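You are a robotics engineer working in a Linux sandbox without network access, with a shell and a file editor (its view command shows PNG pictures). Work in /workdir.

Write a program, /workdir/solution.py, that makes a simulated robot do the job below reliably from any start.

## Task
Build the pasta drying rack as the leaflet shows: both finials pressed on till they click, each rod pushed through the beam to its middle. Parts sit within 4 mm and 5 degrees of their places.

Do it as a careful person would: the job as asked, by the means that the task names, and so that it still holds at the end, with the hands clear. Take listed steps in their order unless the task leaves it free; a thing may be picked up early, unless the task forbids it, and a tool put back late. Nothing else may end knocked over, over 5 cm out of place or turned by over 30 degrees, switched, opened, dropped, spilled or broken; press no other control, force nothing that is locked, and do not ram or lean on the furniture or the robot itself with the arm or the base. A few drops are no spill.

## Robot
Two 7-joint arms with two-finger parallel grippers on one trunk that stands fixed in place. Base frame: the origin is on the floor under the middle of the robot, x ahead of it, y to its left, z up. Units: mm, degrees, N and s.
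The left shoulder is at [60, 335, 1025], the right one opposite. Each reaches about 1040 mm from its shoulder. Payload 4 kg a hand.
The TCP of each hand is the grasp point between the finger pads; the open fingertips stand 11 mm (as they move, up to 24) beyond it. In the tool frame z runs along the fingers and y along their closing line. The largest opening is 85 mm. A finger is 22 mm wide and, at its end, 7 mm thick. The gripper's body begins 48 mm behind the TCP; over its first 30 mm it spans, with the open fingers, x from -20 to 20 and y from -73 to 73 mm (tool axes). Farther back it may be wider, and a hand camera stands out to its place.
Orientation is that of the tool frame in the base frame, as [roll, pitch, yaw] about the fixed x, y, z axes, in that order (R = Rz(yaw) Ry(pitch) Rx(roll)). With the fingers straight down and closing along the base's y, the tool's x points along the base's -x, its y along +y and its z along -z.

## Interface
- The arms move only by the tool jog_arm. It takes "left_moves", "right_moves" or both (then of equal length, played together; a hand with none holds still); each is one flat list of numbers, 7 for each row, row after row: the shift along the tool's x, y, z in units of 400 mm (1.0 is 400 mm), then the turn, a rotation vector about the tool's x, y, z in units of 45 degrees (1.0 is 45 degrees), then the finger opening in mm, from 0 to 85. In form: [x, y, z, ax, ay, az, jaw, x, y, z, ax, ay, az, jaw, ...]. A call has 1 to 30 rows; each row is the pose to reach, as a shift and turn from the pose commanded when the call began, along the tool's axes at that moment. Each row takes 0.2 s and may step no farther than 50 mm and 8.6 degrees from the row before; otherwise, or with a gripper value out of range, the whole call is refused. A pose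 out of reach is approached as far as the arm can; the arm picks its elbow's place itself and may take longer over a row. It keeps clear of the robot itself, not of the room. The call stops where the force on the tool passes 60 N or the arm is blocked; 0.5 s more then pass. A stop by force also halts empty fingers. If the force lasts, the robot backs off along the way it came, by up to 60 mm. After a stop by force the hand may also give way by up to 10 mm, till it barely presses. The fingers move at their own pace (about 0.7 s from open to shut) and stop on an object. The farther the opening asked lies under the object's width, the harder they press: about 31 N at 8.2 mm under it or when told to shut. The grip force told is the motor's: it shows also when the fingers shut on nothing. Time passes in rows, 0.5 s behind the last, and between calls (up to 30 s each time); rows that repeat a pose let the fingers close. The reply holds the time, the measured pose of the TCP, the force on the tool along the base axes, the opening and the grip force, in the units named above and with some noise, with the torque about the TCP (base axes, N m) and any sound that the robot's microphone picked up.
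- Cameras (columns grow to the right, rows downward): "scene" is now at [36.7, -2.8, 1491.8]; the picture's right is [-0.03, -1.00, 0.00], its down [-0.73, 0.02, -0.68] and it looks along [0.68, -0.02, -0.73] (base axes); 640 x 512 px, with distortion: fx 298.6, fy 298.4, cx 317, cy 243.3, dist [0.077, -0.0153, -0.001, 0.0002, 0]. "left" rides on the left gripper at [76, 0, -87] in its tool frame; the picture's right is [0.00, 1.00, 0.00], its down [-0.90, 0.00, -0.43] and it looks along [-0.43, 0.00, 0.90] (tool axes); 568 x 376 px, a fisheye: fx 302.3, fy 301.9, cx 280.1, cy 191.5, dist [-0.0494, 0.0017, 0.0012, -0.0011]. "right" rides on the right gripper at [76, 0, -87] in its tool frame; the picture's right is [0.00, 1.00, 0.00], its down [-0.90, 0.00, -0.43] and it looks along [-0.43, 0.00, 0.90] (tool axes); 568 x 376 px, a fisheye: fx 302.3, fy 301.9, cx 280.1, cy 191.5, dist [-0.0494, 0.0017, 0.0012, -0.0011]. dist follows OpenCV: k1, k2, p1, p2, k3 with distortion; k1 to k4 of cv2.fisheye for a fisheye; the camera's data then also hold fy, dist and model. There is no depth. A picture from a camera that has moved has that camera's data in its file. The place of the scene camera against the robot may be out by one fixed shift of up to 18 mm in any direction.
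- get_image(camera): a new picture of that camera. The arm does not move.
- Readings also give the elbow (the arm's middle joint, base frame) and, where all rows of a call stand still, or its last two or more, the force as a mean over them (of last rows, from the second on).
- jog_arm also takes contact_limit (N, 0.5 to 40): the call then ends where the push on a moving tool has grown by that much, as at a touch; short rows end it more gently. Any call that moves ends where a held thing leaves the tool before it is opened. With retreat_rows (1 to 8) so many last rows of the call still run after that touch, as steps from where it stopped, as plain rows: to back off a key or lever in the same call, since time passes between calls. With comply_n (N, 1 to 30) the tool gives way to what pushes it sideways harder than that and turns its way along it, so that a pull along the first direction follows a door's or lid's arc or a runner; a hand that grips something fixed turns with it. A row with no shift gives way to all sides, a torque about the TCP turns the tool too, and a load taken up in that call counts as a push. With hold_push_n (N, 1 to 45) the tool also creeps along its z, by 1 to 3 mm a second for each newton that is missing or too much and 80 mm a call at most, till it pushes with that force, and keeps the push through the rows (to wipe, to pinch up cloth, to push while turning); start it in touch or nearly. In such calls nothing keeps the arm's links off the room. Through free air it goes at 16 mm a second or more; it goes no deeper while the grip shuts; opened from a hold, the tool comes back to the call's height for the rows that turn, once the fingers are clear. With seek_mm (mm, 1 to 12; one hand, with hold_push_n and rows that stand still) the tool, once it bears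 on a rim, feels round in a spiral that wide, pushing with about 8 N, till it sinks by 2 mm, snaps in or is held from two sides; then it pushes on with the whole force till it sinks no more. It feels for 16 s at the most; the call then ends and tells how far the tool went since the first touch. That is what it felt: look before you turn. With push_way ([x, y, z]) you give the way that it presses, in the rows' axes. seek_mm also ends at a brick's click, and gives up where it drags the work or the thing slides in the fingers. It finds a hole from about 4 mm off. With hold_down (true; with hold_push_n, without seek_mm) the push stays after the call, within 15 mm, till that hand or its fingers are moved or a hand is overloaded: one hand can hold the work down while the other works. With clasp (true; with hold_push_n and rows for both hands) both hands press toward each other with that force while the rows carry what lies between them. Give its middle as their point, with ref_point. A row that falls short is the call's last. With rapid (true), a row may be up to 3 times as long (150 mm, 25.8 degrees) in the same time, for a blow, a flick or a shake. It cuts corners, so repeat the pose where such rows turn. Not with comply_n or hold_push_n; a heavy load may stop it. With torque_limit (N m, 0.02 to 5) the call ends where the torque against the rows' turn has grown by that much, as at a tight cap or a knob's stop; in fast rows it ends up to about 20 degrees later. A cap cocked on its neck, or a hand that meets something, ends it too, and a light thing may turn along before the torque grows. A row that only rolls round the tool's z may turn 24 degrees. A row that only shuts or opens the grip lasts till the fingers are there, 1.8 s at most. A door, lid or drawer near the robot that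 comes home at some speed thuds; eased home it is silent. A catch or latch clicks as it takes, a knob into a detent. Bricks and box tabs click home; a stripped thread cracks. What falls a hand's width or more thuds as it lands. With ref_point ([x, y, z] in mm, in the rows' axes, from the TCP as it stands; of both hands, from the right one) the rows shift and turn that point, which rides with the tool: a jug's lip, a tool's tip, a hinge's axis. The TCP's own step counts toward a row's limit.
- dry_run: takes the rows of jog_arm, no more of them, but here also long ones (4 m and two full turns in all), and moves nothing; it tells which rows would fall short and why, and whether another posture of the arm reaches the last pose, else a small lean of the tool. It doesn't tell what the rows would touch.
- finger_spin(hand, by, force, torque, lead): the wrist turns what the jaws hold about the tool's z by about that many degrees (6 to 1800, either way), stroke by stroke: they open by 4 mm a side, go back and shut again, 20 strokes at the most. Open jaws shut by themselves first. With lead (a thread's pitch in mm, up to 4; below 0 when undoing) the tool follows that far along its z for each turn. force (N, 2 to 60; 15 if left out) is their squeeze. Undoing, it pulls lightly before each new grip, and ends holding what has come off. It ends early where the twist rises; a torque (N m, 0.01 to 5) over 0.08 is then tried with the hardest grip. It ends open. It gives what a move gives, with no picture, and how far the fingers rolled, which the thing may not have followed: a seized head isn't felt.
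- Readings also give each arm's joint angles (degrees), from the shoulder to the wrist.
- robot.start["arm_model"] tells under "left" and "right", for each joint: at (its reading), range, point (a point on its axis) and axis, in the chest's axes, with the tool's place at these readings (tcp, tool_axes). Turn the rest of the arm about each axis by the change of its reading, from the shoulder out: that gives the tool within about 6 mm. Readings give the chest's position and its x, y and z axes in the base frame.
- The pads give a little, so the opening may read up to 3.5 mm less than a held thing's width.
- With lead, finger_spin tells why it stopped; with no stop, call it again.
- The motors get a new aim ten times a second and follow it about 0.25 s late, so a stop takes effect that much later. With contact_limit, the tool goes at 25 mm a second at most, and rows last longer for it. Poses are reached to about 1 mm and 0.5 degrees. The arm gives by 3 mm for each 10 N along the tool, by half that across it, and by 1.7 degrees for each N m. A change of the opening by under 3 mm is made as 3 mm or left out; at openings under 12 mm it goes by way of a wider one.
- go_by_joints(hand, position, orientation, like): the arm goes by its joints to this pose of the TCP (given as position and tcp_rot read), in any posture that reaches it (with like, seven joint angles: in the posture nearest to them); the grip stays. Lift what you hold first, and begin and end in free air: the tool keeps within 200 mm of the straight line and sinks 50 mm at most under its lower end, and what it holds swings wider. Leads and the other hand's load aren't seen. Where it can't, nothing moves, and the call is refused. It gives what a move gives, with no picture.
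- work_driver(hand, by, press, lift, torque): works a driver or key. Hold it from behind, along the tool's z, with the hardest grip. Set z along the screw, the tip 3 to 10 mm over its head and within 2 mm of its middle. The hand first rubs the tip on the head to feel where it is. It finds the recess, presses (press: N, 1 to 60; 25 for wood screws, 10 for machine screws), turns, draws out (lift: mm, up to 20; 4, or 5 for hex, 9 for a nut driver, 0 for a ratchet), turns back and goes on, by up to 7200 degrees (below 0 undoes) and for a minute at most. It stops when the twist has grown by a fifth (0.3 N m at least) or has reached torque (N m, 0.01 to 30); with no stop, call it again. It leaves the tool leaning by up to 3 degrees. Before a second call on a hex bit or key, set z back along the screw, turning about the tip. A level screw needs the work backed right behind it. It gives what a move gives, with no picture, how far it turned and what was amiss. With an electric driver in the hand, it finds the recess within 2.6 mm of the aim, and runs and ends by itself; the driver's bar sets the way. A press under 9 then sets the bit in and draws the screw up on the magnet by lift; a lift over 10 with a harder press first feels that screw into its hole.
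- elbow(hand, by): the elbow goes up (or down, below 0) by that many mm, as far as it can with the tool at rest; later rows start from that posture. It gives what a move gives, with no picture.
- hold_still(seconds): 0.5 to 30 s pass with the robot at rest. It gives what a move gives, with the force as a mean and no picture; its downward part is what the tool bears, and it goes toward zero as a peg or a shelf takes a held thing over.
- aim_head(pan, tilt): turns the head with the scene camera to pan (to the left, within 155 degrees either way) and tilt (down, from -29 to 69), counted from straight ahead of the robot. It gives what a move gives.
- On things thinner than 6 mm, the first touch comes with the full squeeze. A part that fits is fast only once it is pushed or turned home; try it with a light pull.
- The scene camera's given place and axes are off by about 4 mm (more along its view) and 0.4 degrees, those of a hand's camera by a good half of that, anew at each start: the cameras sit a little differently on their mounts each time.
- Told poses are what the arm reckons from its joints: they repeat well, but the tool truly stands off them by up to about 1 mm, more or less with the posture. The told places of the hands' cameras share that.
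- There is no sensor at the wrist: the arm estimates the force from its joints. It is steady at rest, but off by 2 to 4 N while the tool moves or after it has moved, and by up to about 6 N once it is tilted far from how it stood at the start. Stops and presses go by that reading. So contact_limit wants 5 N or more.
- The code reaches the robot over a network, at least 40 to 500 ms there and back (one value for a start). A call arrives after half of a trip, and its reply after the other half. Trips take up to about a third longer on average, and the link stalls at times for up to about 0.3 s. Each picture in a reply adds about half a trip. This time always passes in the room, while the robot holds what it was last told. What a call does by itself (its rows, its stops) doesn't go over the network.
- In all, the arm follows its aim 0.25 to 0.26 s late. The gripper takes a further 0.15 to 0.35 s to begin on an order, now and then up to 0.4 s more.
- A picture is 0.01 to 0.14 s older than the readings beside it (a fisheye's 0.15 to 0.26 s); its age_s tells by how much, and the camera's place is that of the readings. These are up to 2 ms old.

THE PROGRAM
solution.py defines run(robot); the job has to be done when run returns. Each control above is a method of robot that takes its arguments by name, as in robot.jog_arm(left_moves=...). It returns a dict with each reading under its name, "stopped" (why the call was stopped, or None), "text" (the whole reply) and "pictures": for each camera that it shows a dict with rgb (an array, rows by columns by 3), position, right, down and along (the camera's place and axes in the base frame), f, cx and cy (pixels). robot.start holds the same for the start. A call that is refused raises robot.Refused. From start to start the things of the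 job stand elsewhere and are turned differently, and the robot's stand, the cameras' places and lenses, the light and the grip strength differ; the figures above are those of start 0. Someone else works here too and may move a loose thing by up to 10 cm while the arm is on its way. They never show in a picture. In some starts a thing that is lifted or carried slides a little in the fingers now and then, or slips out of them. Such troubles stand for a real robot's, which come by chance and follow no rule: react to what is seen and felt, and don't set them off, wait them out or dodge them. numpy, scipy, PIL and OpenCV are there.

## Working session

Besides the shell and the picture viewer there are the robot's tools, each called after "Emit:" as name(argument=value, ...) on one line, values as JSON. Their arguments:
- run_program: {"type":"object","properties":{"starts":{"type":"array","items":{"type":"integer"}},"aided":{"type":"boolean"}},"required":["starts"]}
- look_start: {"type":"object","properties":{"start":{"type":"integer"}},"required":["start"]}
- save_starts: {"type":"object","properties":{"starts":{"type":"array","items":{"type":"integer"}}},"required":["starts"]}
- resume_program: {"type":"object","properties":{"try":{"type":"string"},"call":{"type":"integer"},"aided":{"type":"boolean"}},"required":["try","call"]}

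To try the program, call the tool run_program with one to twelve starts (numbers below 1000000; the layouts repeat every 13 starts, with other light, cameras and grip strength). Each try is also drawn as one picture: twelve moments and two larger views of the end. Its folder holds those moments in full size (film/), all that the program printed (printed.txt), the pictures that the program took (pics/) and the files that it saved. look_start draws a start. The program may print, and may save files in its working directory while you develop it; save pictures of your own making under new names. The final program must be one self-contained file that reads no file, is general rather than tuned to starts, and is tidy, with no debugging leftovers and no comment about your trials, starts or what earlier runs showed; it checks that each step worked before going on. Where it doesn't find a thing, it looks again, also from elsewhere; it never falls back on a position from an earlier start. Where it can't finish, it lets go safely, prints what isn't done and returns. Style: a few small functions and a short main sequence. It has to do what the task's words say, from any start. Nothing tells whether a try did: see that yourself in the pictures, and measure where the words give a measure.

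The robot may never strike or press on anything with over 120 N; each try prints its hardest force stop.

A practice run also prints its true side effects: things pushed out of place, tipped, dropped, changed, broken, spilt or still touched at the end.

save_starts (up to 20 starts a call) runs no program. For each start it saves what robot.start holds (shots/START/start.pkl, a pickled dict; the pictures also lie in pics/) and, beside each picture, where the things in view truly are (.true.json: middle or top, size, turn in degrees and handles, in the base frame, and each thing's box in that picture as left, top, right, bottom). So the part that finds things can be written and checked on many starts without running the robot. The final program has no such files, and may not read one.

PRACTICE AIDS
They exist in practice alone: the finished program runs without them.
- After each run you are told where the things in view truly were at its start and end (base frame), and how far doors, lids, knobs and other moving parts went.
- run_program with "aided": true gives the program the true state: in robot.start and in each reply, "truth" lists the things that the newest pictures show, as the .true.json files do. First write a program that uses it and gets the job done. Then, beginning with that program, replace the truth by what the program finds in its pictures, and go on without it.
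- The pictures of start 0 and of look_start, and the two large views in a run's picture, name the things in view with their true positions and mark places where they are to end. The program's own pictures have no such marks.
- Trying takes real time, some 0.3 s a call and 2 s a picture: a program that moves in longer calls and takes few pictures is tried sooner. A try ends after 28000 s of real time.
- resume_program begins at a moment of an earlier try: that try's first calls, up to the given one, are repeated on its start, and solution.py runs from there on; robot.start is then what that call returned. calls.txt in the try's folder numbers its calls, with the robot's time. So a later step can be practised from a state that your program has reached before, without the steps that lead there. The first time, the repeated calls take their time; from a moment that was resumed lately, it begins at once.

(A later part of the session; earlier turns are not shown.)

```bash
cd /workdir && cat dev/parts.py dev/vision.py
```

```text
# ---------------------------------------------------------------- shapes: convex solids, in each part's own frame

class Solid:
    """A convex body: its faces, and marks along its edges with the two faces that meet there."""

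    def __init__(self, corners, hides=True):
        hull, marks = ConvexHull(corners), []
        self.corners, self.hides, self.faces = hull.points, hides, np.unique(hull.equations.round(5), axis=0)
        for i, k in np.ndindex(hull.neighbors.shape):
            one, two = hull.equations[[i, hull.neighbors[i, k]], :3]
            if i < hull.neighbors[i, k] and one @ two < 0.9999:
                a, b = hull.points[np.delete(hull.simplices[i], k)]
                count = int(np.linalg.norm(b - a) / 4) + 1
                marks += [(a + (b - a) * (n + 0.5) / count, (b - a) / count, one, two) for n in range(count)]
        self.marks = np.array(marks)

    def covers(self, eye, points):
        """Which of the points this body hides from the eye."""
        start = self.faces[:, :3] @ eye + self.faces[:, 3] + 0.3
        change = (points - eye) @ self.faces[:, :3].T
        share = -start / np.where(change == 0, 1e-9, change)
        return np.where(change < 0, share, 0).max(1) < np.where(change >= 0, share, 1).min(1).clip(max=1)


def block(at, size, hides=True):
    return Solid(np.add(at, (np.array(list(np.ndindex(2, 2, 2))) - 0.5) * size), hides)


def lathe(at, axis, profile, hides=True):
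    """A turned body from pairs of (place along the axis, diameter)."""
    rings = [d / 2 * heading(angle) + h * Z for h, d in profile for angle in range(0, 360, 15)]
    return Solid(apply(frame(at, axis, Y), rings), hides)


@lru_cache
def fingers(opening):
    tip = 11 + 13 * np.sqrt(1 - min(opening / 86, 1) ** 2)
    return [block((0, side * (opening / 2 + np.mean(y)), tip + np.mean(z)), (2 * x, np.ptp(y), np.ptp(z))) for side in (1, -1)
            for x, y, z in ((11, (0, 7), (-40, 0)), (9, (7, 13), (-40, -6)), (16, (3, 24), (-62, -40)), (19, (14, 48), (-70, -44)))
            ] + [block((0, 0, -60), (42, 80, 28))]


PAD = ((11.9, 43.65, -25), (11.9, 43.65, 6.5), (7.4, 43.45, 12.8), (-7.6, 42.75, 11.2), (-10.6, 42.65, 8.2), (-10.6, 42.65, -26.5))
FINGERTIP = np.array([(11.3, 18.5), (7.4, 24), (-7.4, 24), (-11.3, 18.5)])
OPEN_PADS = SimpleNamespace(solids=[Solid([(x, side * (y + t), z) for x, y, z in PAD for t in (0, 0.02)]) for side in (1, -1)])


# ---------------------------------------------------------------- the parts of the rack
#
# lying: the pose in which it lies on the table, its length along x.  lead: the axis along which the hand leans.
# flips, turns: the turns that leave it the same, for taking it up and for seating it.  spins: other ways the hand may face.
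# grips: (place along lead, lean of the hand, cost).  way, gap: how and from how far it goes into its seat.

def variant(kind, **changes):
    return SimpleNamespace(**vars(kind) | changes)


SPAN, HOLES = 150.0, 33.0 * np.arange(3.5, -4, -1)
BASE = SimpleNamespace(
    name="base", size=(110, 350, 27), lying=pose((0, 0, 13.5), -90 * Z),
    solids=[block((0, 0, 1.2), (109.6, 350, 24.6))] + [block((0, y, 13.5), (19, 19, 0.02), False) for y in (SPAN, -SPAN)])
UPRIGHT = SimpleNamespace(
    name="upright", size=(28, 28, 215), lying=frame((0, 0, 14), -X, -Z), lead=-Z, way=-Z, gap=29, off=60,
    solids=[block((0, 0, -11.5), (27.9, 27.9, 150)), block((0, 0, -97), (18, 18, 21)),
            lathe((0, 0, 63.5), Z, ((0, 12), (41.5, 12), (44, 8)))],
    flips=[0 * Z], spins=[180], turns=[angle * Z for angle in (0, 90, -90)],
    grips=[(-15, 45, 0), (-15, 32, 15), (-20, 55, 15), (-35, 15, 50)])
BEAM = SimpleNamespace(
    name="beam", size=(28, 350, 30), lying=pose((0, 0, 15), 90 * Z), lead=-Y, way=-Z, gap=54, off=110,
    solids=[block((0, 0, 0), (28, 350, 30))] + [lathe((0, y, 0), X, ((-14, 12.6), (14, 12.6)), False) for y in HOLES]
    + [lathe((0, y, 0), Z, ((-15, 13), (15, 13)), False) for y in (SPAN, -SPAN)],
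    flips=[0 * Z, 180 * Z], spins=[], turns=[0 * Z, 180 * Z], grips=[(-10, 45, 0), (-10, 30, 15), (-10, 10, 30)])
FINIAL = SimpleNamespace(
    name="finial", size=(28, 28, 28), lying=pose((0, 0, 14)), lead=X, way=-Z, gap=22, off=60,
    solids=[lathe((0, 0, 0), Z, ((-14, 27.6), (3.5, 27.8), (9.3, 24.6), (12.3, 15), (13.5, 2))),
            lathe((0, 0, -14), Z, ((0, 12.6), (0.02, 12.6)), False)],
    flips=[angle * Z for angle in range(0, 360, 20)], spins=[], turns=[angle * Z for angle in range(-80, 81, 20)],
    grips=[(0, 35, 0), (0, 48, 15), (0, 20, 20)])
ROD = SimpleNamespace(
    name="rod", size=(200, 12, 12), lying=pose((0, 0, 16)), lead=X, way=X, gap=124, off=60,
    solids=[lathe((0, 0, 0), X, ((-99.6, 9.5), (-98.1, 12), (98.1, 12), (99.6, 9.5)))],
    flips=[0 * Z, 180 * Z], spins=[], turns=[angle * X for angle in (0, 15, -15, 30, -30)],
    grips=[(-72, 54, 0), (-72, 47, 15), (54, 45, 60), (55, 25, 60), (57, 8, 70)])

# How else a part may lie once it has fallen; and what may be mistaken for it, with the move that takes it there.
TIPPED_BEAM = variant(BEAM, lying=pose((0, 0, 14), 90 * Z) @ pose(turn=90 * Y), flips=[0 * X, 180 * X], spins=[180])
TIPPED_FINIAL = variant(FINIAL, lying=UPRIGHT.lying, lead=-Z, flips=[0 * Z], spins=[90, 180, 270],
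                        grips=[(-10, 45, 0), (-10, 56, 15), (-12, 32, 15), (-6, 15, 40), (-3, 0, 60)])
UPTURNED_FINIAL = variant(FINIAL, lying=pose((0, 0, 13.5), 180 * X), grips=[])
BARE_ROD = variant(ROD, lying=pose(6 * Z))
LOOK_ALIKES = {"base": [], "upright": [(UPRIGHT, pose(23 * X, 180 * Z))], "beam": [(TIPPED_BEAM, pose())], "rod": [(BARE_ROD, pose())],
               "finial": [(UPTURNED_FINIAL, pose())] + [(TIPPED_FINIAL, pose(turn=yaw * Z)) for yaw in range(0, 360, 15)]}

# The leaflet's steps in order, each with its seat in the base's frame (x away from the robot, y along the base).
STEPS = ([(UPRIGHT, pose((0, y, 100))) for y in (SPAN, -SPAN)] + [(BEAM, pose((0, 0, 178.5)))]
         + [(FINIAL, pose((0, y, 207.5))) for y in (SPAN, -SPAN)] + [(ROD, pose((0, y, 178.5))) for y in HOLES])


class Part:
    """A part and its pose.  lie: its kind, or the variant for how it lies.  seat: its pose in the rack, once it is built in.
    fast: false while it has yet to be pressed till it clicks."""

    def __init__(self, kind, at, seat=None):
        self.kind, self.lie, self.pose, self.seat, self.fast = kind, kind, at, seat, True


# ---------------------------------------------------------------- pictures

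CELL = 2.5
CONTRAST = np.array([(0.33, 3, 0), (0.33, -3, 1.5), (0.33, 0, -1.5)])
LYING, TURNED, ASKEW = (4, 4, 1, 0.2, 0.2, 2), (4, 4, 1, 0.2, 0.2, 6), (4, 4, 6, 5, 5, 3)


class View:
    """A picture with its camera, at a pose known better than told; `parts` lists what may hide things in it."""

    def __init__(self, picture, at=None, parts=()):
        self.rgb = cv2.GaussianBlur(picture["rgb"].astype(np.float32), (0, 0), 0.6)
        self.pose = frame(picture["position"], picture["along"], picture["right"]) if at is None else at
        self.focal, self.middle = np.array([picture["f"], picture["fy"]]), np.array([picture["cx"], picture["cy"]])
        self.dist, self.fisheye, self.parts = picture["dist"], picture["model"] == "fisheye", parts

    def pixels(self, points):
        p, k = apply(inv(self.pose), points), self.dist
        radius = np.hypot(p[..., :1], p[..., 1:2]) + 1e-9
        angle, way = np.arctan2(radius, p[..., 2:]), p[..., :2] / radius
        if self.fisheye:
            flat = way * angle * np.polyval([*k[::-1], 1], angle ** 2)
        else:
            r, slant = np.tan(np.minimum(angle, 1.1)), np.array([k[3], k[2]])
            flat = way * r * np.polyval([k[4], k[1], k[0], 1], r * r) + r * r * (slant + 2 * way * (way @ slant)[..., None])
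        return np.where(angle < 0.98, flat * self.focal + self.middle, -999)

    def colours(self, pixels):
        """Colours at these pixels; not a number outside the picture."""
        return cv2.remap(self.rgb, pixels.astype(np.float32), None, cv2.INTER_LINEAR, borderValue=(np.nan,) * 3)

    def tints(self, grid):
        """Redness, yellowness and brightness (as logarithms) at a grid of points."""
        red, green, blue = np.log(self.colours(self.pixels(grid)) + 8).transpose(2, 0, 1)
        return np.array([red - green, green - blue, red])

    def outline(self, parts, move=np.eye(4)):
        """The visible edge marks of parts that are moved together: their places and their steps along the edge."""
        poses, points, steps = {part: part.pose for part in self.parts} | {part: move @ part.pose for part in parts}, [], []
        for part in parts:
            marks = np.concatenate([solid.marks for solid in part.kind.solids])
            facing = np.einsum("nij,nj->ni", marks[:, 2:], unit(apply(inv(poses[part]), self.pose[:3, 3]) - marks[:, 0]))
            sharp = np.einsum("ni,ni->n", marks[:, 2], marks[:, 3]) < 0.3
            marks = marks[(facing.prod(1) < 0) | (sharp & (facing.min(1) > 0.15))]
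            points.append(apply(poses[part], marks[:, 0]))
            steps.append(marks[:, 1] @ poses[part][:3, :3].T)
        points, steps = np.vstack(points), np.vstack(steps)
        seen = np.isfinite(self.colours(self.pixels(points)[None])[0, :, 0])
        for part, T in poses.items():
            eye, local = apply(inv(T), self.pose[:3, 3]), apply(inv(T), points)
            for solid in part.kind.solids:
                if solid.hides:
                    seen &= ~solid.covers(eye, local)
        return points[seen], steps[seen]

    def edges(self, points, steps, reach):
        """Edge strength along each mark's normal, in half pixels from -reach to reach; and the normals."""
        at = self.pixels(points)
        along = unit(self.pixels(points + 0.01 * steps) - at + 1e-9)
        normal = along[:, ::-1] * (1, -1)
        line = at[:, None] + np.arange(-reach - 0.5, reach + 1, 0.5)[:, None] * normal[:, None]
        colour = np.mean([self.colours(line + side * along[:, None]) for side in (-1.5, 0, 1.5)], 0)
        return np.nan_to_num(np.linalg.norm((colour[:, 2:] - colour[:, :-2]) @ CONTRAST, axis=-1)), normal

    def support(self, part, move):
        """How well the picture bears out a part so moved: its outline counts for it where an edge is, else against."""
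        points, steps = self.outline([part], move)
        if not len(points):
            return 0.0
        strength = self.edges(points, steps, 1)[0].max(1)
        return (strength / (strength + 15) - 0.35) @ np.linalg.norm(self.pixels(points + steps) - self.pixels(points), axis=1).clip(0, 20)

    def closeness(self, part, move):
        """How exactly the outline of a part so moved lies on edges, from 0 to 1."""
        points, steps = self.outline([part], move)
        if not len(points):
            return 0.0
        offset, height = nearest_peak(self.edges(points, steps, 3)[0])
        return np.mean((height > 6) / (1 + (offset / 0.7) ** 2))

    def without(self, parts):
        """This view with the outlines of known parts blanked out."""
        view = copy(self)
        view.rgb, view.parts = self.rgb.copy(), [*self.parts, *parts]
        for at in self.pixels(view.outline(parts)[0]).round().astype(int):
            cv2.circle(view.rgb, at.tolist(), 2, (np.nan,) * 3, -1)
        return view

    def fit(self, parts, slack, pivot=None):
        """The small move of some parts by which their edges come to match the picture, and the share of them that do.

        slack: how far they may be off (mm and degrees) along and about the axes of pivot."""
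        pivot = pose(parts[0].pose[:3, 3]) if pivot is None else pivot
        slack, change = np.array(slack, float), np.zeros(6)
        nudges = [pivot @ pose(*nudge.reshape(2, 3)) @ inv(pivot) for nudge in 0.01 * np.eye(6)]
        for turn, reach in enumerate((40, 12, 3, 3, 3, 3, 3, 3)):
            points, steps = self.outline(parts, pivot @ pose(*change.reshape(2, 3)) @ inv(pivot))
            if len(points) < 12:
                return np.eye(4), 0.0
            at, (strength, normal) = self.pixels(points), self.edges(points, steps, reach)
            slope = np.array([((self.pixels(apply(M, points)) - at) * normal).sum(1) for M in nudges]).T
            slope, prior = np.where(np.abs(slope) < 1, 100 * slope, 0), np.diag(slack ** -2)
            length = np.linalg.norm(self.pixels(points + 0.01 * steps) - at, axis=1).clip(0, 0.05) / 0.05
            worth = length * (slope @ inv(slope.T * length @ slope + prior) * slope).sum(1)
            worth = worth / worth.sum() + length / length.sum()
            if turn < 2:
                change = best_vote(strength, slope, worth / 2, change, slack, slack / (1, 4)[turn])
                continue
            offset, height = nearest_peak(strength)
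            weight = length * height / (height + 12) / (1 + (offset / max(3 / turn, 0.5)) ** 2) ** 2
            change = change + np.linalg.solve(slope.T * weight @ slope + prior, slope.T * weight @ offset - prior @ change)
        return pivot @ pose(*change.reshape(2, 3)) @ inv(pivot), np.average((np.abs(offset) < 1.2) & (height > 6), weights=worth)


def best_vote(strength, slope, weight, change, slack, spread):
    """Search the changes of a pose, coarse to fine, for the one that puts most marks on an edge."""
    votes, middle = strength / (strength + 15), strength.shape[1] // 2
    trials = change + RNG.normal(0, spread, (2500, 6)) * (np.arange(2500) > 0)[:, None]
    for blur in (5, 3, 2, 1):
        soft = ndimage.gaussian_filter1d(ndimage.maximum_filter1d(votes, blur, axis=1), blur, axis=1)
        index = (middle + 0.5 + 2 * (trials - change) @ slope.T).clip(0, 2 * middle).astype(int)
        score = soft[np.arange(len(soft)), index] @ weight - 0.004 * ((trials / slack) ** 2).sum(1)
        best, spread = trials[np.argsort(-score)[:30]], spread / 2.5
        trials = np.vstack([best, np.repeat(best, 30, 0) + RNG.normal(0, spread / 2, (900, 6))])
    return best[0]


def nearest_peak(strength):
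    """Offset in pixels and height of the edge that each mark most likely belongs to."""
    before, here, after = strength[:, :-2], strength[:, 1:-1], strength[:, 2:]
    offset = (np.arange(here.shape[1]) - here.shape[1] // 2 + (after - before) / (2 * np.maximum(2 * here - before - after, 1e-6))) / 2
    height = here * (here > before) * (here >= after) * (before * after > 0)
    pick = np.arange(len(here)), (height / (1 + offset ** 2 / 2)).argmax(1)
    return np.where(height[pick] > 0, offset[pick], 9), height[pick]


def grid(xs, ys, z):
    return np.stack(np.meshgrid(xs, ys, [z], indexing="ij"), -1)[:, :, 0]


def find_table(views):
    """The frame of the green table: at its front right corner, x across it and y along it."""
    plane, points = grid(np.arange(-400, 1600, 5), np.arange(-1000, 1600, 5), TABLE_Z), []
    for view in views:
        red, yellow, _ = ndimage.gaussian_filter(view.tints(plane), (0, 1, 1))
        green = yellow - 2 * red
        patches, _ = ndimage.label(ndimage.binary_opening(green > max(np.nanpercentile(green, 95), 0.3) - 0.15, iterations=2))
        points += list(plane[(patches > 0) & (np.bincount(patches.ravel())[patches] > 300)])
    if len(points) < 8000:
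        return None
    points = np.array(points)
    yaw = min(np.arange(-80, 80, 0.25), key=lambda angle: np.ptp(points @ heading(angle)))
    local = apply(pose(turn=-yaw * Z), points)
    return pose(turn=yaw * Z) @ pose(local.min(0) * (1, 1, 0)) if abs(np.ptp(local[:, 0]) - 715) < 40 else None


def colour_map(views, plane, red):
    """How much like a red finial, or else like light wood, each point of a plane looks, over all the views."""
    total, weight = 0, 1e-6
    for view in views:
        tints = view.tints(plane)
        green = (tints[0] < np.nanpercentile(tints[0], 30)) & (tints[2] > np.nanpercentile(tints[2], 25))
        redness, yellow, bright = np.nan_to_num(tints - np.median(tints[:, green], 1)[:, None, None], nan=-1)
        likeness = ((redness - yellow - 0.35) / 0.25).clip(0, 1)
        if not red:
            likeness = np.minimum.reduce([(redness - 0.12) / 0.14, yellow / 0.1, (bright + 0.15) / 0.35, 1 - likeness]).clip(0, 1)
        seen = (bright > -0.8) * (400 / np.linalg.norm(plane - view.pose[:3, 3], axis=-1)) ** 4
        total, weight = total + seen * likeness, weight + seen
    return (total / weight).astype(np.float32)


def footprint(kind, T, shape):
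    """A part at pose T as seen from above, on a map with cells of CELL mm."""
    image = np.zeros(shape, np.uint8)
    for solid in kind.solids:
        cv2.fillConvexPoly(image, cv2.convexHull((apply(T, solid.corners)[:, 1::-1] * 16 / CELL).astype(np.int32)), 1, shift=4)
    return image > 0


def slopes(image):
    """The edges in an image as complex numbers, up to 1 in size, that turn twice as fast as an edge does."""
    down, across = np.gradient(image, axis=(0, 1))
    change = np.nan_to_num(down + 1j * across)
    return (change ** 2).sum(-1) / ((np.abs(change) ** 2).sum(-1) + 100)


def edge_map(views, plane):
    """The edges on a plane, over all the views."""
    total, weight = 0, 1e-6
    for view in views:
        colours = view.colours(view.pixels(plane))
        seen = (colours[..., 0] > 60) * (400 / np.linalg.norm(plane - view.pose[:3, 3], axis=-1)) ** 6
        total, weight = total + seen * slopes(colours @ CONTRAST), weight + seen
    return total / weight


def settled(lie, ground, others):
    """The pose in which a part comes to rest above a place on the table, where other parts may lie under it."""
    along, tilts = np.linspace(-0.47, 0.47, 25) * max(lie.size), np.linspace(-0.4, 0.4, 81) * (max(lie.size) > 100)
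    below = [box(part.pose, part.kind.size) for part in others if part.pose[2, 3] < TABLE_Z + 25] + [box(ground, (999, 999, 0))]
    heights = ((distance(apply(ground, grid(along, [0], 0) + np.outer(range(35), Z)), below).min(-1) < 0.1) * range(35)).max(1)
    lifts = (heights - np.outer(tilts, along)).max(1)
    best = (lifts + np.abs(tilts)).argmin()
    return ground @ pose(lifts[best] * Z, -np.degrees(tilts[best]) * Y) @ lie.lying


def refine(view, part, doubt):
    """Fit a loose part to a picture as it is thought to lie, and with some doubt in each other way that it may lie.
    The best is kept; gives the share of its edges that match."""
    ground = frame((*part.pose[:2, 3], TABLE_Z), Z, part.pose[:3, :3] @ part.lie.lying[0, :3])
    others, fits = [other for other in view.parts if other is not part], []
    guesses = [(0, part.lie, part.pose, LYING), (doubt + 0.07, part.lie, part.pose, ASKEW)]
    guesses += [(doubt, lie, settled(lie, ground @ T, others), TURNED) for lie, T in [(part.kind, pose()), *LOOK_ALIKES[part.kind.name]]]
    for handicap, lie, part.pose, slack in guesses:
        move, share = view.fit([part], slack)
        fits.append(((share + view.closeness(part, move)) / 2 - handicap, share, lie, move @ part.pose))
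    _, share, part.lie, part.pose = max(fits, key=lambda fit: fit[0])
    return share


def borne_out(views, part, doubt):
    """Fit a part to the view that shows most of it; gives the share of its edges that match."""
    view = max(views, key=lambda view: len(view.outline([part])[0]) / np.linalg.norm((view.pose - part.pose)[:3, 3]))
    return refine(view, part, doubt) * (len(view.outline([part])[0]) > max(part.kind.size) / 4)


def table_map(table, height):
    return apply(table, grid(np.arange(0, 650, CELL), np.arange(0, 1200, CELL), TABLE_Z + height))


def match(image, pattern):
    """The mean of image times pattern, with the pattern laid on each place; both may be complex."""
    return signal.correlate(image, pattern / np.abs(pattern).sum(), "same", "fft").real


def candidates(table, kind, rate, least):
    """Likely parts of a kind with their scores, best first.  rate: how well a footprint suits each place on the table's map."""
    half, yaws = int(max(kind.size) / 2 / CELL) + 10, range(0, 360 if kind is UPRIGHT else 180, 3)
    scores = [rate(footprint(kind, pose((half * CELL, half * CELL, 0), yaw * Z) @ kind.lying, (2 * half + 1,) * 2)) for yaw in yaws]
    score, best = np.max(scores, 0), np.argmax(scores, 0)
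    while score.max() > least:
        cell = np.unravel_index(score.argmax(), score.shape)
        T = pose((cell[0] * CELL, cell[1] * CELL, TABLE_Z), yaws[best[cell]] * Z) @ kind.lying
        yield score[cell], Part(kind, table @ T)
        score[ndimage.binary_dilation(footprint(kind, T, score.shape), iterations=5)] = 0


def search(views, table, kind, known):
    """Parts of a kind that stand out from the table by their colour, apart from the known ones."""
    image = colour_map(views, table_map(table, kind.lying[2, 3] + min(kind.size) / 4), kind is FINIAL)
    for part in known:
        if part.pose[2, 3] < TABLE_Z + 40:
            image[ndimage.binary_dilation(footprint(part.kind, inv(table) @ part.pose, image.shape), iterations=2)] = 0

    def rate(inside):
        return match(image, inside) - match(image, np.abs(ndimage.distance_transform_edt(~inside) - 4) < 2.1)

    yield from (part for _, part in islice(candidates(table, kind, rate, 0.35), 13) if borne_out(views, part, 0.1) > 0.7)


def search_fallen(views, table, kind, known):
    """A part that lies on or against the known ones, or over the table's edge: by the edges that they do not account for."""
    blanked, wider, found = [view.without(known) for view in views], table @ pose(-40 * CELL * X), []
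    for height in (27, 14, 0):
        plane = table_map(wider, height + min(kind.size) - 3)
        image, edges = colour_map(views, plane, kind is FINIAL), edge_map(blanked, plane)

        def rate(inside):
            rim = slopes(ndimage.gaussian_filter(60.0 * inside, 0.7)[..., None])
            return match(image, inside) * match(edges, rim) * (np.arange(len(image)) > 40)[:, None]

        for score, part in islice(candidates(wider, kind, rate, 0.2), 4):
            part.pose = pose(height * Z) @ part.pose
            share = borne_out(blanked, part, -0.04)
            found += [(score + share, part)] * bool(share > 0.55)
    if found:
        yield max(found, key=lambda pair: pair[0])[1]
```

```bash
cd /workdir && cat dev/job.py
```

```text
# ---------------------------------------------------------------- the workplace

# In the table's frame: the ends of the near branches of the tree and of the post beside the robot; the places to look from.
POLES = (((-403, 65, 1369), (-225, 188, 1274)), ((-361, 98, 1443), (-262, 124, 1482)), ((-262, 124, 1482), (-160, 180, 1466)),
         ((-361, 98, 1443), (-238, 150, 1622)), ((-361, 98, 1443), (-507, -15, 1179)), ((-299, -8, 965), (-132, 120, 935)),
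         ((-299, -8, 965), (-82, 15, 1030)), ((-955, -75, 0), (-955, -75, 2000)))
SURVEY = (((230, 910), (230, 590), (230, 270)), ((110, 750), (110, 430), (380, 430), (380, 750)), ((230, 1100), (230, 100)))
TABLE_FACE = 15.0  # what the table's front face adds to its top as the head sees it, though not from above


def furniture(table, berth):
    """Boxes to keep out of: the table, the wall, the leaflets, other people's things, the tree, the poles and the robot's head."""
    zones = ((pose((357, 1300, 640)), (715, 2600, 200)), (pose((800, 1000, 1300)), (300, 3000, 1200)),
             (pose((405, 1450, 740), 20 * Y) @ pose((150, 0, 140)), (300, 2300, 300)), (pose((357, 1900, 800)), (715, 1400, 140)),
             (pose((-400, -520, 1000)), (1000, 1000, 2000)))
    return ([box(table @ T, size) for T, size in zones] + [stick(*apply(table, ends), 2 * berth) for ends in POLES]
            + [box(pose((-30, 0, 1200)), (140, 140, 900)), box(pose((0, 0, 1530)), (260, 260, 200))])


def cheapest(options, price, usual=25):
    """Of (cost so far, ...) options, the one for which that cost and price(...) come to the least; with its plan."""
    best = np.inf, None
    for cost, *option in sorted(options, key=lambda option: option[0]):
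        if cost + usual < best[0]:
            more, plan = price(*option)
            best = min(best, (cost + more, plan), key=lambda pair: pair[0])
    return best


class Cell:
    """The robot and what it knows of the table: the loose parts, and the built ones from the base on."""

    def __init__(self, robot):
        self.robot, self.loose, self.built, self.setbacks = robot, [], [], 0
        self.arms = left, right = Arm(robot, "left"), Arm(robot, "right")
        left.other, right.other, left.stand, right.stand = right, left, left.q, right.q
        for arm in self.arms:
            self.calibrate(arm, robot.start["pictures"][arm.side])
        self.arrange(self.locate_table(), 25)

    def arrange(self, table, berth):
        """Note the table's place and how wide to keep of the poles; and choose for the arms to rest wider still."""
        self.table, self.fixed = table, furniture(table, berth + 20)
        for arm in self.arms:
            arm.home = arm.stand = self.resting_posture(arm)
            arm.brushed = False
        self.berth, self.fixed = berth, furniture(table, berth)

    def locate_table(self):
        views, (pan, tilt) = [View(self.robot.start["pictures"]["scene"])], self.robot.start["head pan, tilt"]
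        for turn in (-25, 25, -50):
            self.robot.aim_head(pan=pan + turn, tilt=45)
            self.robot.hold_still(seconds=0.5)
            views.append(View(self.robot.get_image(camera="scene")["pictures"]["scene"]))
            table = find_table(views)
            if table is not None:
                return table
        raise Trouble("the table is not in sight")

    def calibrate(self, arm, picture):
        """Find the pose of the hand's camera in the tool frame, from the open finger pads in its picture."""
        view = View(picture)
        move, share = view.fit([Part(OPEN_PADS, arm.pose)], (3, 3, 3, 0.1, 0.1, 0.1), arm.pose)
        arm.camera = inv(move @ arm.pose if share > 0.6 else arm.pose) @ view.pose

    def boxes(self, *but):
        return self.fixed + [box(part.pose, part.kind.size) for part in self.loose + self.built if part not in but]

    def opening(self, T, kind, *but):
        """The opening that leaves the fingers at T most room between a part and its neighbours; and a cost if that is little."""
        def room(play):
            marks = np.concatenate([solid.marks[::2, 0] for solid in fingers(min(kind.size) + 2 * play)])
            return min(play, distance(apply(T, marks), self.boxes(*but)[len(self.fixed):]).min()) + 0.1 * play

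        most, play = max((room(play), play) for play in (3, 4, 6, 8))
        return min(kind.size) + 2 * play, np.inf if most < 1.8 else 8 * max(4.4 - most, 0)

    def reach(self, arm, poses, onward=None):
        cost, q = arm.posture(poses, self.boxes(), onward)
        return cost, SimpleNamespace(arm=arm, q=q, poses=poses)

    def travel(self, arm, q):
        """Bring an arm to a posture, once the other one is out of its way."""
        boxes = self.boxes() + [box(self.table @ pose((357, 1300, 740)), (715, 2600, 70))]
        if np.abs(arm.other.q - arm.other.stand).max() > 15:
            arm.other.travel(arm.other.stand, boxes)
        arm.travel(q, boxes)

    def resting_posture(self, arm):
        """A posture near the arm's own, with the hand on its own side and away from the work."""
        work, options = apply(self.table, (300, 590, 1030)), []
        for shift in grid(range(-300, 201, 100), range(-300, 301, 100), 0).reshape(-1, 3):
            at = arm.pose[:3, 3] * (1, 1, 0) + shift + 1030 * Z
            cost = 0.3 * max(540 - np.linalg.norm(at - work), 0) + 0.15 * max(380 - at[1] * np.sign(arm.points[1, 1]), 0)
            options.append((cost + 0.1 * np.linalg.norm(shift), arm, [frame(at, -Z, arm.pose[:3, 0])]))
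        plan = cheapest(options, self.reach)[1]
        return plan.q if plan else arm.q

    def look(self, arm):
        arm.read(self.robot.hold_still(seconds=0.5), arm.aim)
        hands = [Part(SimpleNamespace(solids=fingers(round(float(a.width)))), a.pose) for a in self.arms]
        held = [a.part for a in self.arms if a.part]
        picture = self.robot.get_image(camera=arm.side)["pictures"][arm.side]
        return View(picture, arm.pose @ arm.camera, hands + held + self.loose + self.built)

    def face(self, spot, arms, yaw=0, lean=0):
        """Bring a hand's camera to bear on a spot, from about this way; gives the arm, if any gets there."""
        options = [(abs(turn) / 3 + abs(tilt - lean) + 0.05 * np.linalg.norm(spot[:3, 3] - arm.points[1]), arm,
                    [spot @ pose(turn=(yaw + turn) * Z) @ pose(turn=-tilt * Y) @ frame((-70, 0, 310), -Z, -X)])
                   for arm in arms for turn in (0, 20, -20, 40, -40, 60, -60) for tilt in (0, 15, 30, 45)]
        plan = cheapest(options, self.reach)[1]
        if plan:
            self.travel(plan.arm, plan.q)
            if not plan.arm.part and plan.arm.jaw < 85:
                plan.arm.move(jaw=85)
            return plan.arm

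    def place_rack(self, T):
        """Note that the base is at T; the built parts go with it."""
        self.rack = T
        for part in self.built:
            part.pose = T @ part.seat

    def gather(self, views, finder):
        """Add to the loose parts those that a finder sees in these views; true if none is missing then."""
        known = self.loose + self.built + [arm.part for arm in self.arms if arm.part]
        for kind in (BEAM, UPRIGHT, FINIAL, ROD):
            count = sum(step[0] is kind for step in STEPS) - sum(part.kind is kind for part in known)
            self.loose += islice(finder(views, self.table, kind, self.loose + self.built), count)
        return len(self.loose + self.built) + sum(bool(arm.part) for arm in self.arms) > len(STEPS)

    def survey(self):
        """Look over the table, from more places if need be, until the base and every loose part are found."""
        views = []
        for spots in SURVEY:
            self.loose = []
            for spot in spots:
                arm = self.face(self.table @ pose((*spot, TABLE_Z + 30)), self.arms)
                views += [self.look(arm)] if arm else []
            table = None if self.built else find_table(views)
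            if table is not None and apart(table, self.table)[0] < 60:
                self.arrange(table @ pose(-TABLE_FACE * X), self.berth)
            for base in islice(search(views, self.table, BASE, []), 1):
                self.built = self.built or [Part(BASE, base.pose, np.eye(4))]
                self.place_rack(base.pose @ pose(turn=180 * Z * (base.pose[:3, 0] @ self.table[:3, 0] < 0)))
            if self.gather(views, search):
                return
        if not self.built:
            raise Trouble("the base is not in sight")
        self.gather(views, search_fallen)


# ---------------------------------------------------------------- choosing part, hand and grip

ROD_STARTED = 95.0
ROLLS = (0, 12, -12, 24, -24)


def taking(at, kind, grip):
    """Tool poses for a grip on a part that lies at this pose: arriving, hovering, gripping and lifted."""
    (place, lean, spin), up = grip, at[:3, :3] @ kind.lying[2, :3]
    lead = apply(pose(turn=spin * up), at[:3, :3] @ kind.lead)
    T = frame(at[:3, 3] + place * lead + 13.5 * up, -up, lead) @ pose(turn=lean * Y)
    lowest = apply(T, [(x, side * (min(kind.size) / 2 + 11), z) for x, z in FINGERTIP for side in (1, -1)])[:, 2].min()
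    floor = max(at[2, 3] + place * lead[2] - kind.lying[2, 3], TABLE_Z)
    T = pose(max(floor + 1.3 - lowest, 0) * up) @ T
    return [pose(50 * up) @ T @ pose(-50 * Z), pose(38 * up) @ T, T, pose(90 * Z) @ T]


def short_of_home(kind, held):
    """How far before its seat a grip has to leave a part: a rod held by its front can only be started."""
    return ROD_STARTED if kind is ROD and inv(held)[0, 3] > 0 else 0


def seating(kind, held, seat):
    """Tool poses for seating a held part: standing off, before the seat, home, and drawn back."""
    before, home = (seat @ pose(-short * kind.way) @ inv(held) for short in (kind.gap, short_of_home(kind, held)))
    return [before @ pose(-kind.off * Z), before, home, home @ pose(-110 * Z)]


def plan_seating(cell, arm, kind, held, seat):
    def price(turn):
        poses = seating(kind, held, cell.rack @ seat @ pose(turn=turn))
        cost, plan = cell.reach(arm, poses)
        plan.seat = seat @ pose(turn=turn)
        return cost + (cost < np.inf and cell.opening(poses[2], kind)[1]), plan

    return cheapest([(np.linalg.norm(turn) % 180 / 4, turn) for turn in kind.turns], price)


def laid(part):
    """How a part is to lie when it is put down."""
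    return BARE_ROD if part.kind is ROD else TIPPED_FINIAL if part.lie is UPTURNED_FINIAL else part.lie


def plan_laying(cell, arm, part, held):
    """The best free place before the rack to lay a held part, such that it is easy to take up for its seat."""
    line, options = np.outer(np.linspace(-0.5, 0.5, 15), X) * max(part.kind.size) + 10 * Z, []
    tool = min((pose(turn=turn * X) @ pose(-laid(part).lying[:3, 3]) @ laid(part).lying @ inv(held) for turn in (0, 180)), key=lambda T: T[2, 2])
    for x, y, yaw in RNG.uniform((50, 350, -95), (280, 850, 95), (600, 3)):
        ground = pose((x, y, TABLE_Z), yaw * Z)
        room = distance(apply(cell.table @ ground, line), cell.boxes(part)[1:]).min(initial=apply(ground, line)[:, 0].min())
        T = cell.table @ ground @ pose(laid(part).lying[:3, 3]) @ tool
        if room > 28 and T[2, 2] < -0.3:
            options.append((2 * max(70 - room, 0) + abs(yaw) / 3 + 150 * max(-T[:3, 2] @ cell.table[:3, 0], 0), arm, [pose(90 * Z) @ T, T]))
    return cheapest(sorted(options, key=lambda option: option[0])[:20], cell.reach)


def grips_for(part, seat):
    """Cost, flip, roll and grip of each way to take up a part for a seat, or with no seat, to lay it elsewhere."""
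    lie, rolls = part.lie, ROLLS if part.kind is ROD or seat is None else [0]
    shares = (0, 0.25, -0.25, 0.5, -0.5)[:{"finial": 1, "rod": 5}.get(lie.name, 3)]
    plain = [(int(share * (max(lie.size) - 28) - lean / 4), lean, 60 * abs(share) + abs(lean))
             for share in shares for lean in (0, -20, 25, 45, 58)]
    return [(cost + 2 * abs(roll), pose(turn=flip), pose(turn=roll * lie.lead), (place, lean, spin))
            for place, lean, cost in (plain if seat is None else lie.grips) for flip in lie.flips for roll in rolls
            for spin in [0] + lie.spins * (seat is None or part.kind is BEAM)]


def plan_taking(cell, kind, seat):
    """The best way to take up a part of a kind.  What has fallen or lies in the rack's way goes first, else the leftmost;
    after setbacks the choice is varied."""
    onward, options = {}, []

    def price(arm, part, at, roll, grip):
        poses = taking(at @ roll, part.lie, grip)
        held, cramp = inv(poses[2]) @ at @ roll, cell.opening(poses[2], kind, part)[1]
        key = arm, id(part.lie), grip
        if cramp < np.inf and key not in onward:
            onward[key] = plan_carrying(cell, arm, part, held, seat)
        if cramp == np.inf or not onward[key][1]:
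            return np.inf, None
        cost, plan = cell.reach(arm, poses, onward[key][1].q)
        plan.part, plan.at, plan.roll, plan.grip = part, at, roll, grip
        return cramp + cost + onward[key][0], plan

    for part in (part for part in cell.loose if part.kind is kind):
        y = apply(inv(cell.rack), part.pose[:3, 3])[1]
        rank = -0.2 * y - 200 * (kind is ROD and abs(y) < 210) - 200 * (abs(part.pose[2, 3] - TABLE_Z - kind.lying[2, 3]) > 5)
        options += [(rank + cost + RNG.uniform(0, 30 * cell.setbacks), arm, part, part.pose @ flip, roll, grip)
                    for arm in cell.arms for cost, flip, roll, grip in grips_for(part, seat)]
    return cheapest(options, price, 65)[1]


def cross_grip(giver):
    """The pose, in the beam's frame, of the hand that takes it from the giver: across it, on its top and bottom."""
    side = np.sign(giver.points[1, 1])
    return frame((-4 * side, -45, 0), side * X, Y)


def plan_offer(cell, giver, held):
    """The best way to hold the beam out between the hands, rolled so that both come at it from above."""
    roll = pose(turn=45 * Y * np.sign(giver.points[1, 1]))

    def price(at):
        cost, plan = cell.reach(giver, [at @ inv(held), at @ inv(held) @ pose(-90 * Z)])
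        return cost + cell.reach(giver.other, [at @ cross_grip(giver) @ pose(-back * Z) for back in (120, 0)])[0], plan

    return cheapest([(abs(y) / 5 + abs(yaw - 90), pose((x, y, z), yaw * Z) @ roll)
                     for x in (560, 640) for y in (0, 80, -80) for z in (950, 1050) for yaw in (90, 110, 70)], price, 60)


def plan_carrying(cell, arm, part, held, seat):
    """What it costs to seat a part so held, and the plan for where it goes first; the beam may change hands on the way."""
    if seat is None:
        return plan_laying(cell, arm, part, held)
    cost, plan = plan_seating(cell, arm, part.kind, held, seat)
    if part.lie is BEAM and not plan:
        cost, plan = plan_offer(cell, arm, held)
        cost += 150 + plan_seating(cell, arm.other, BEAM, inv(cross_grip(arm)), seat)[0]
    return cost, plan
```

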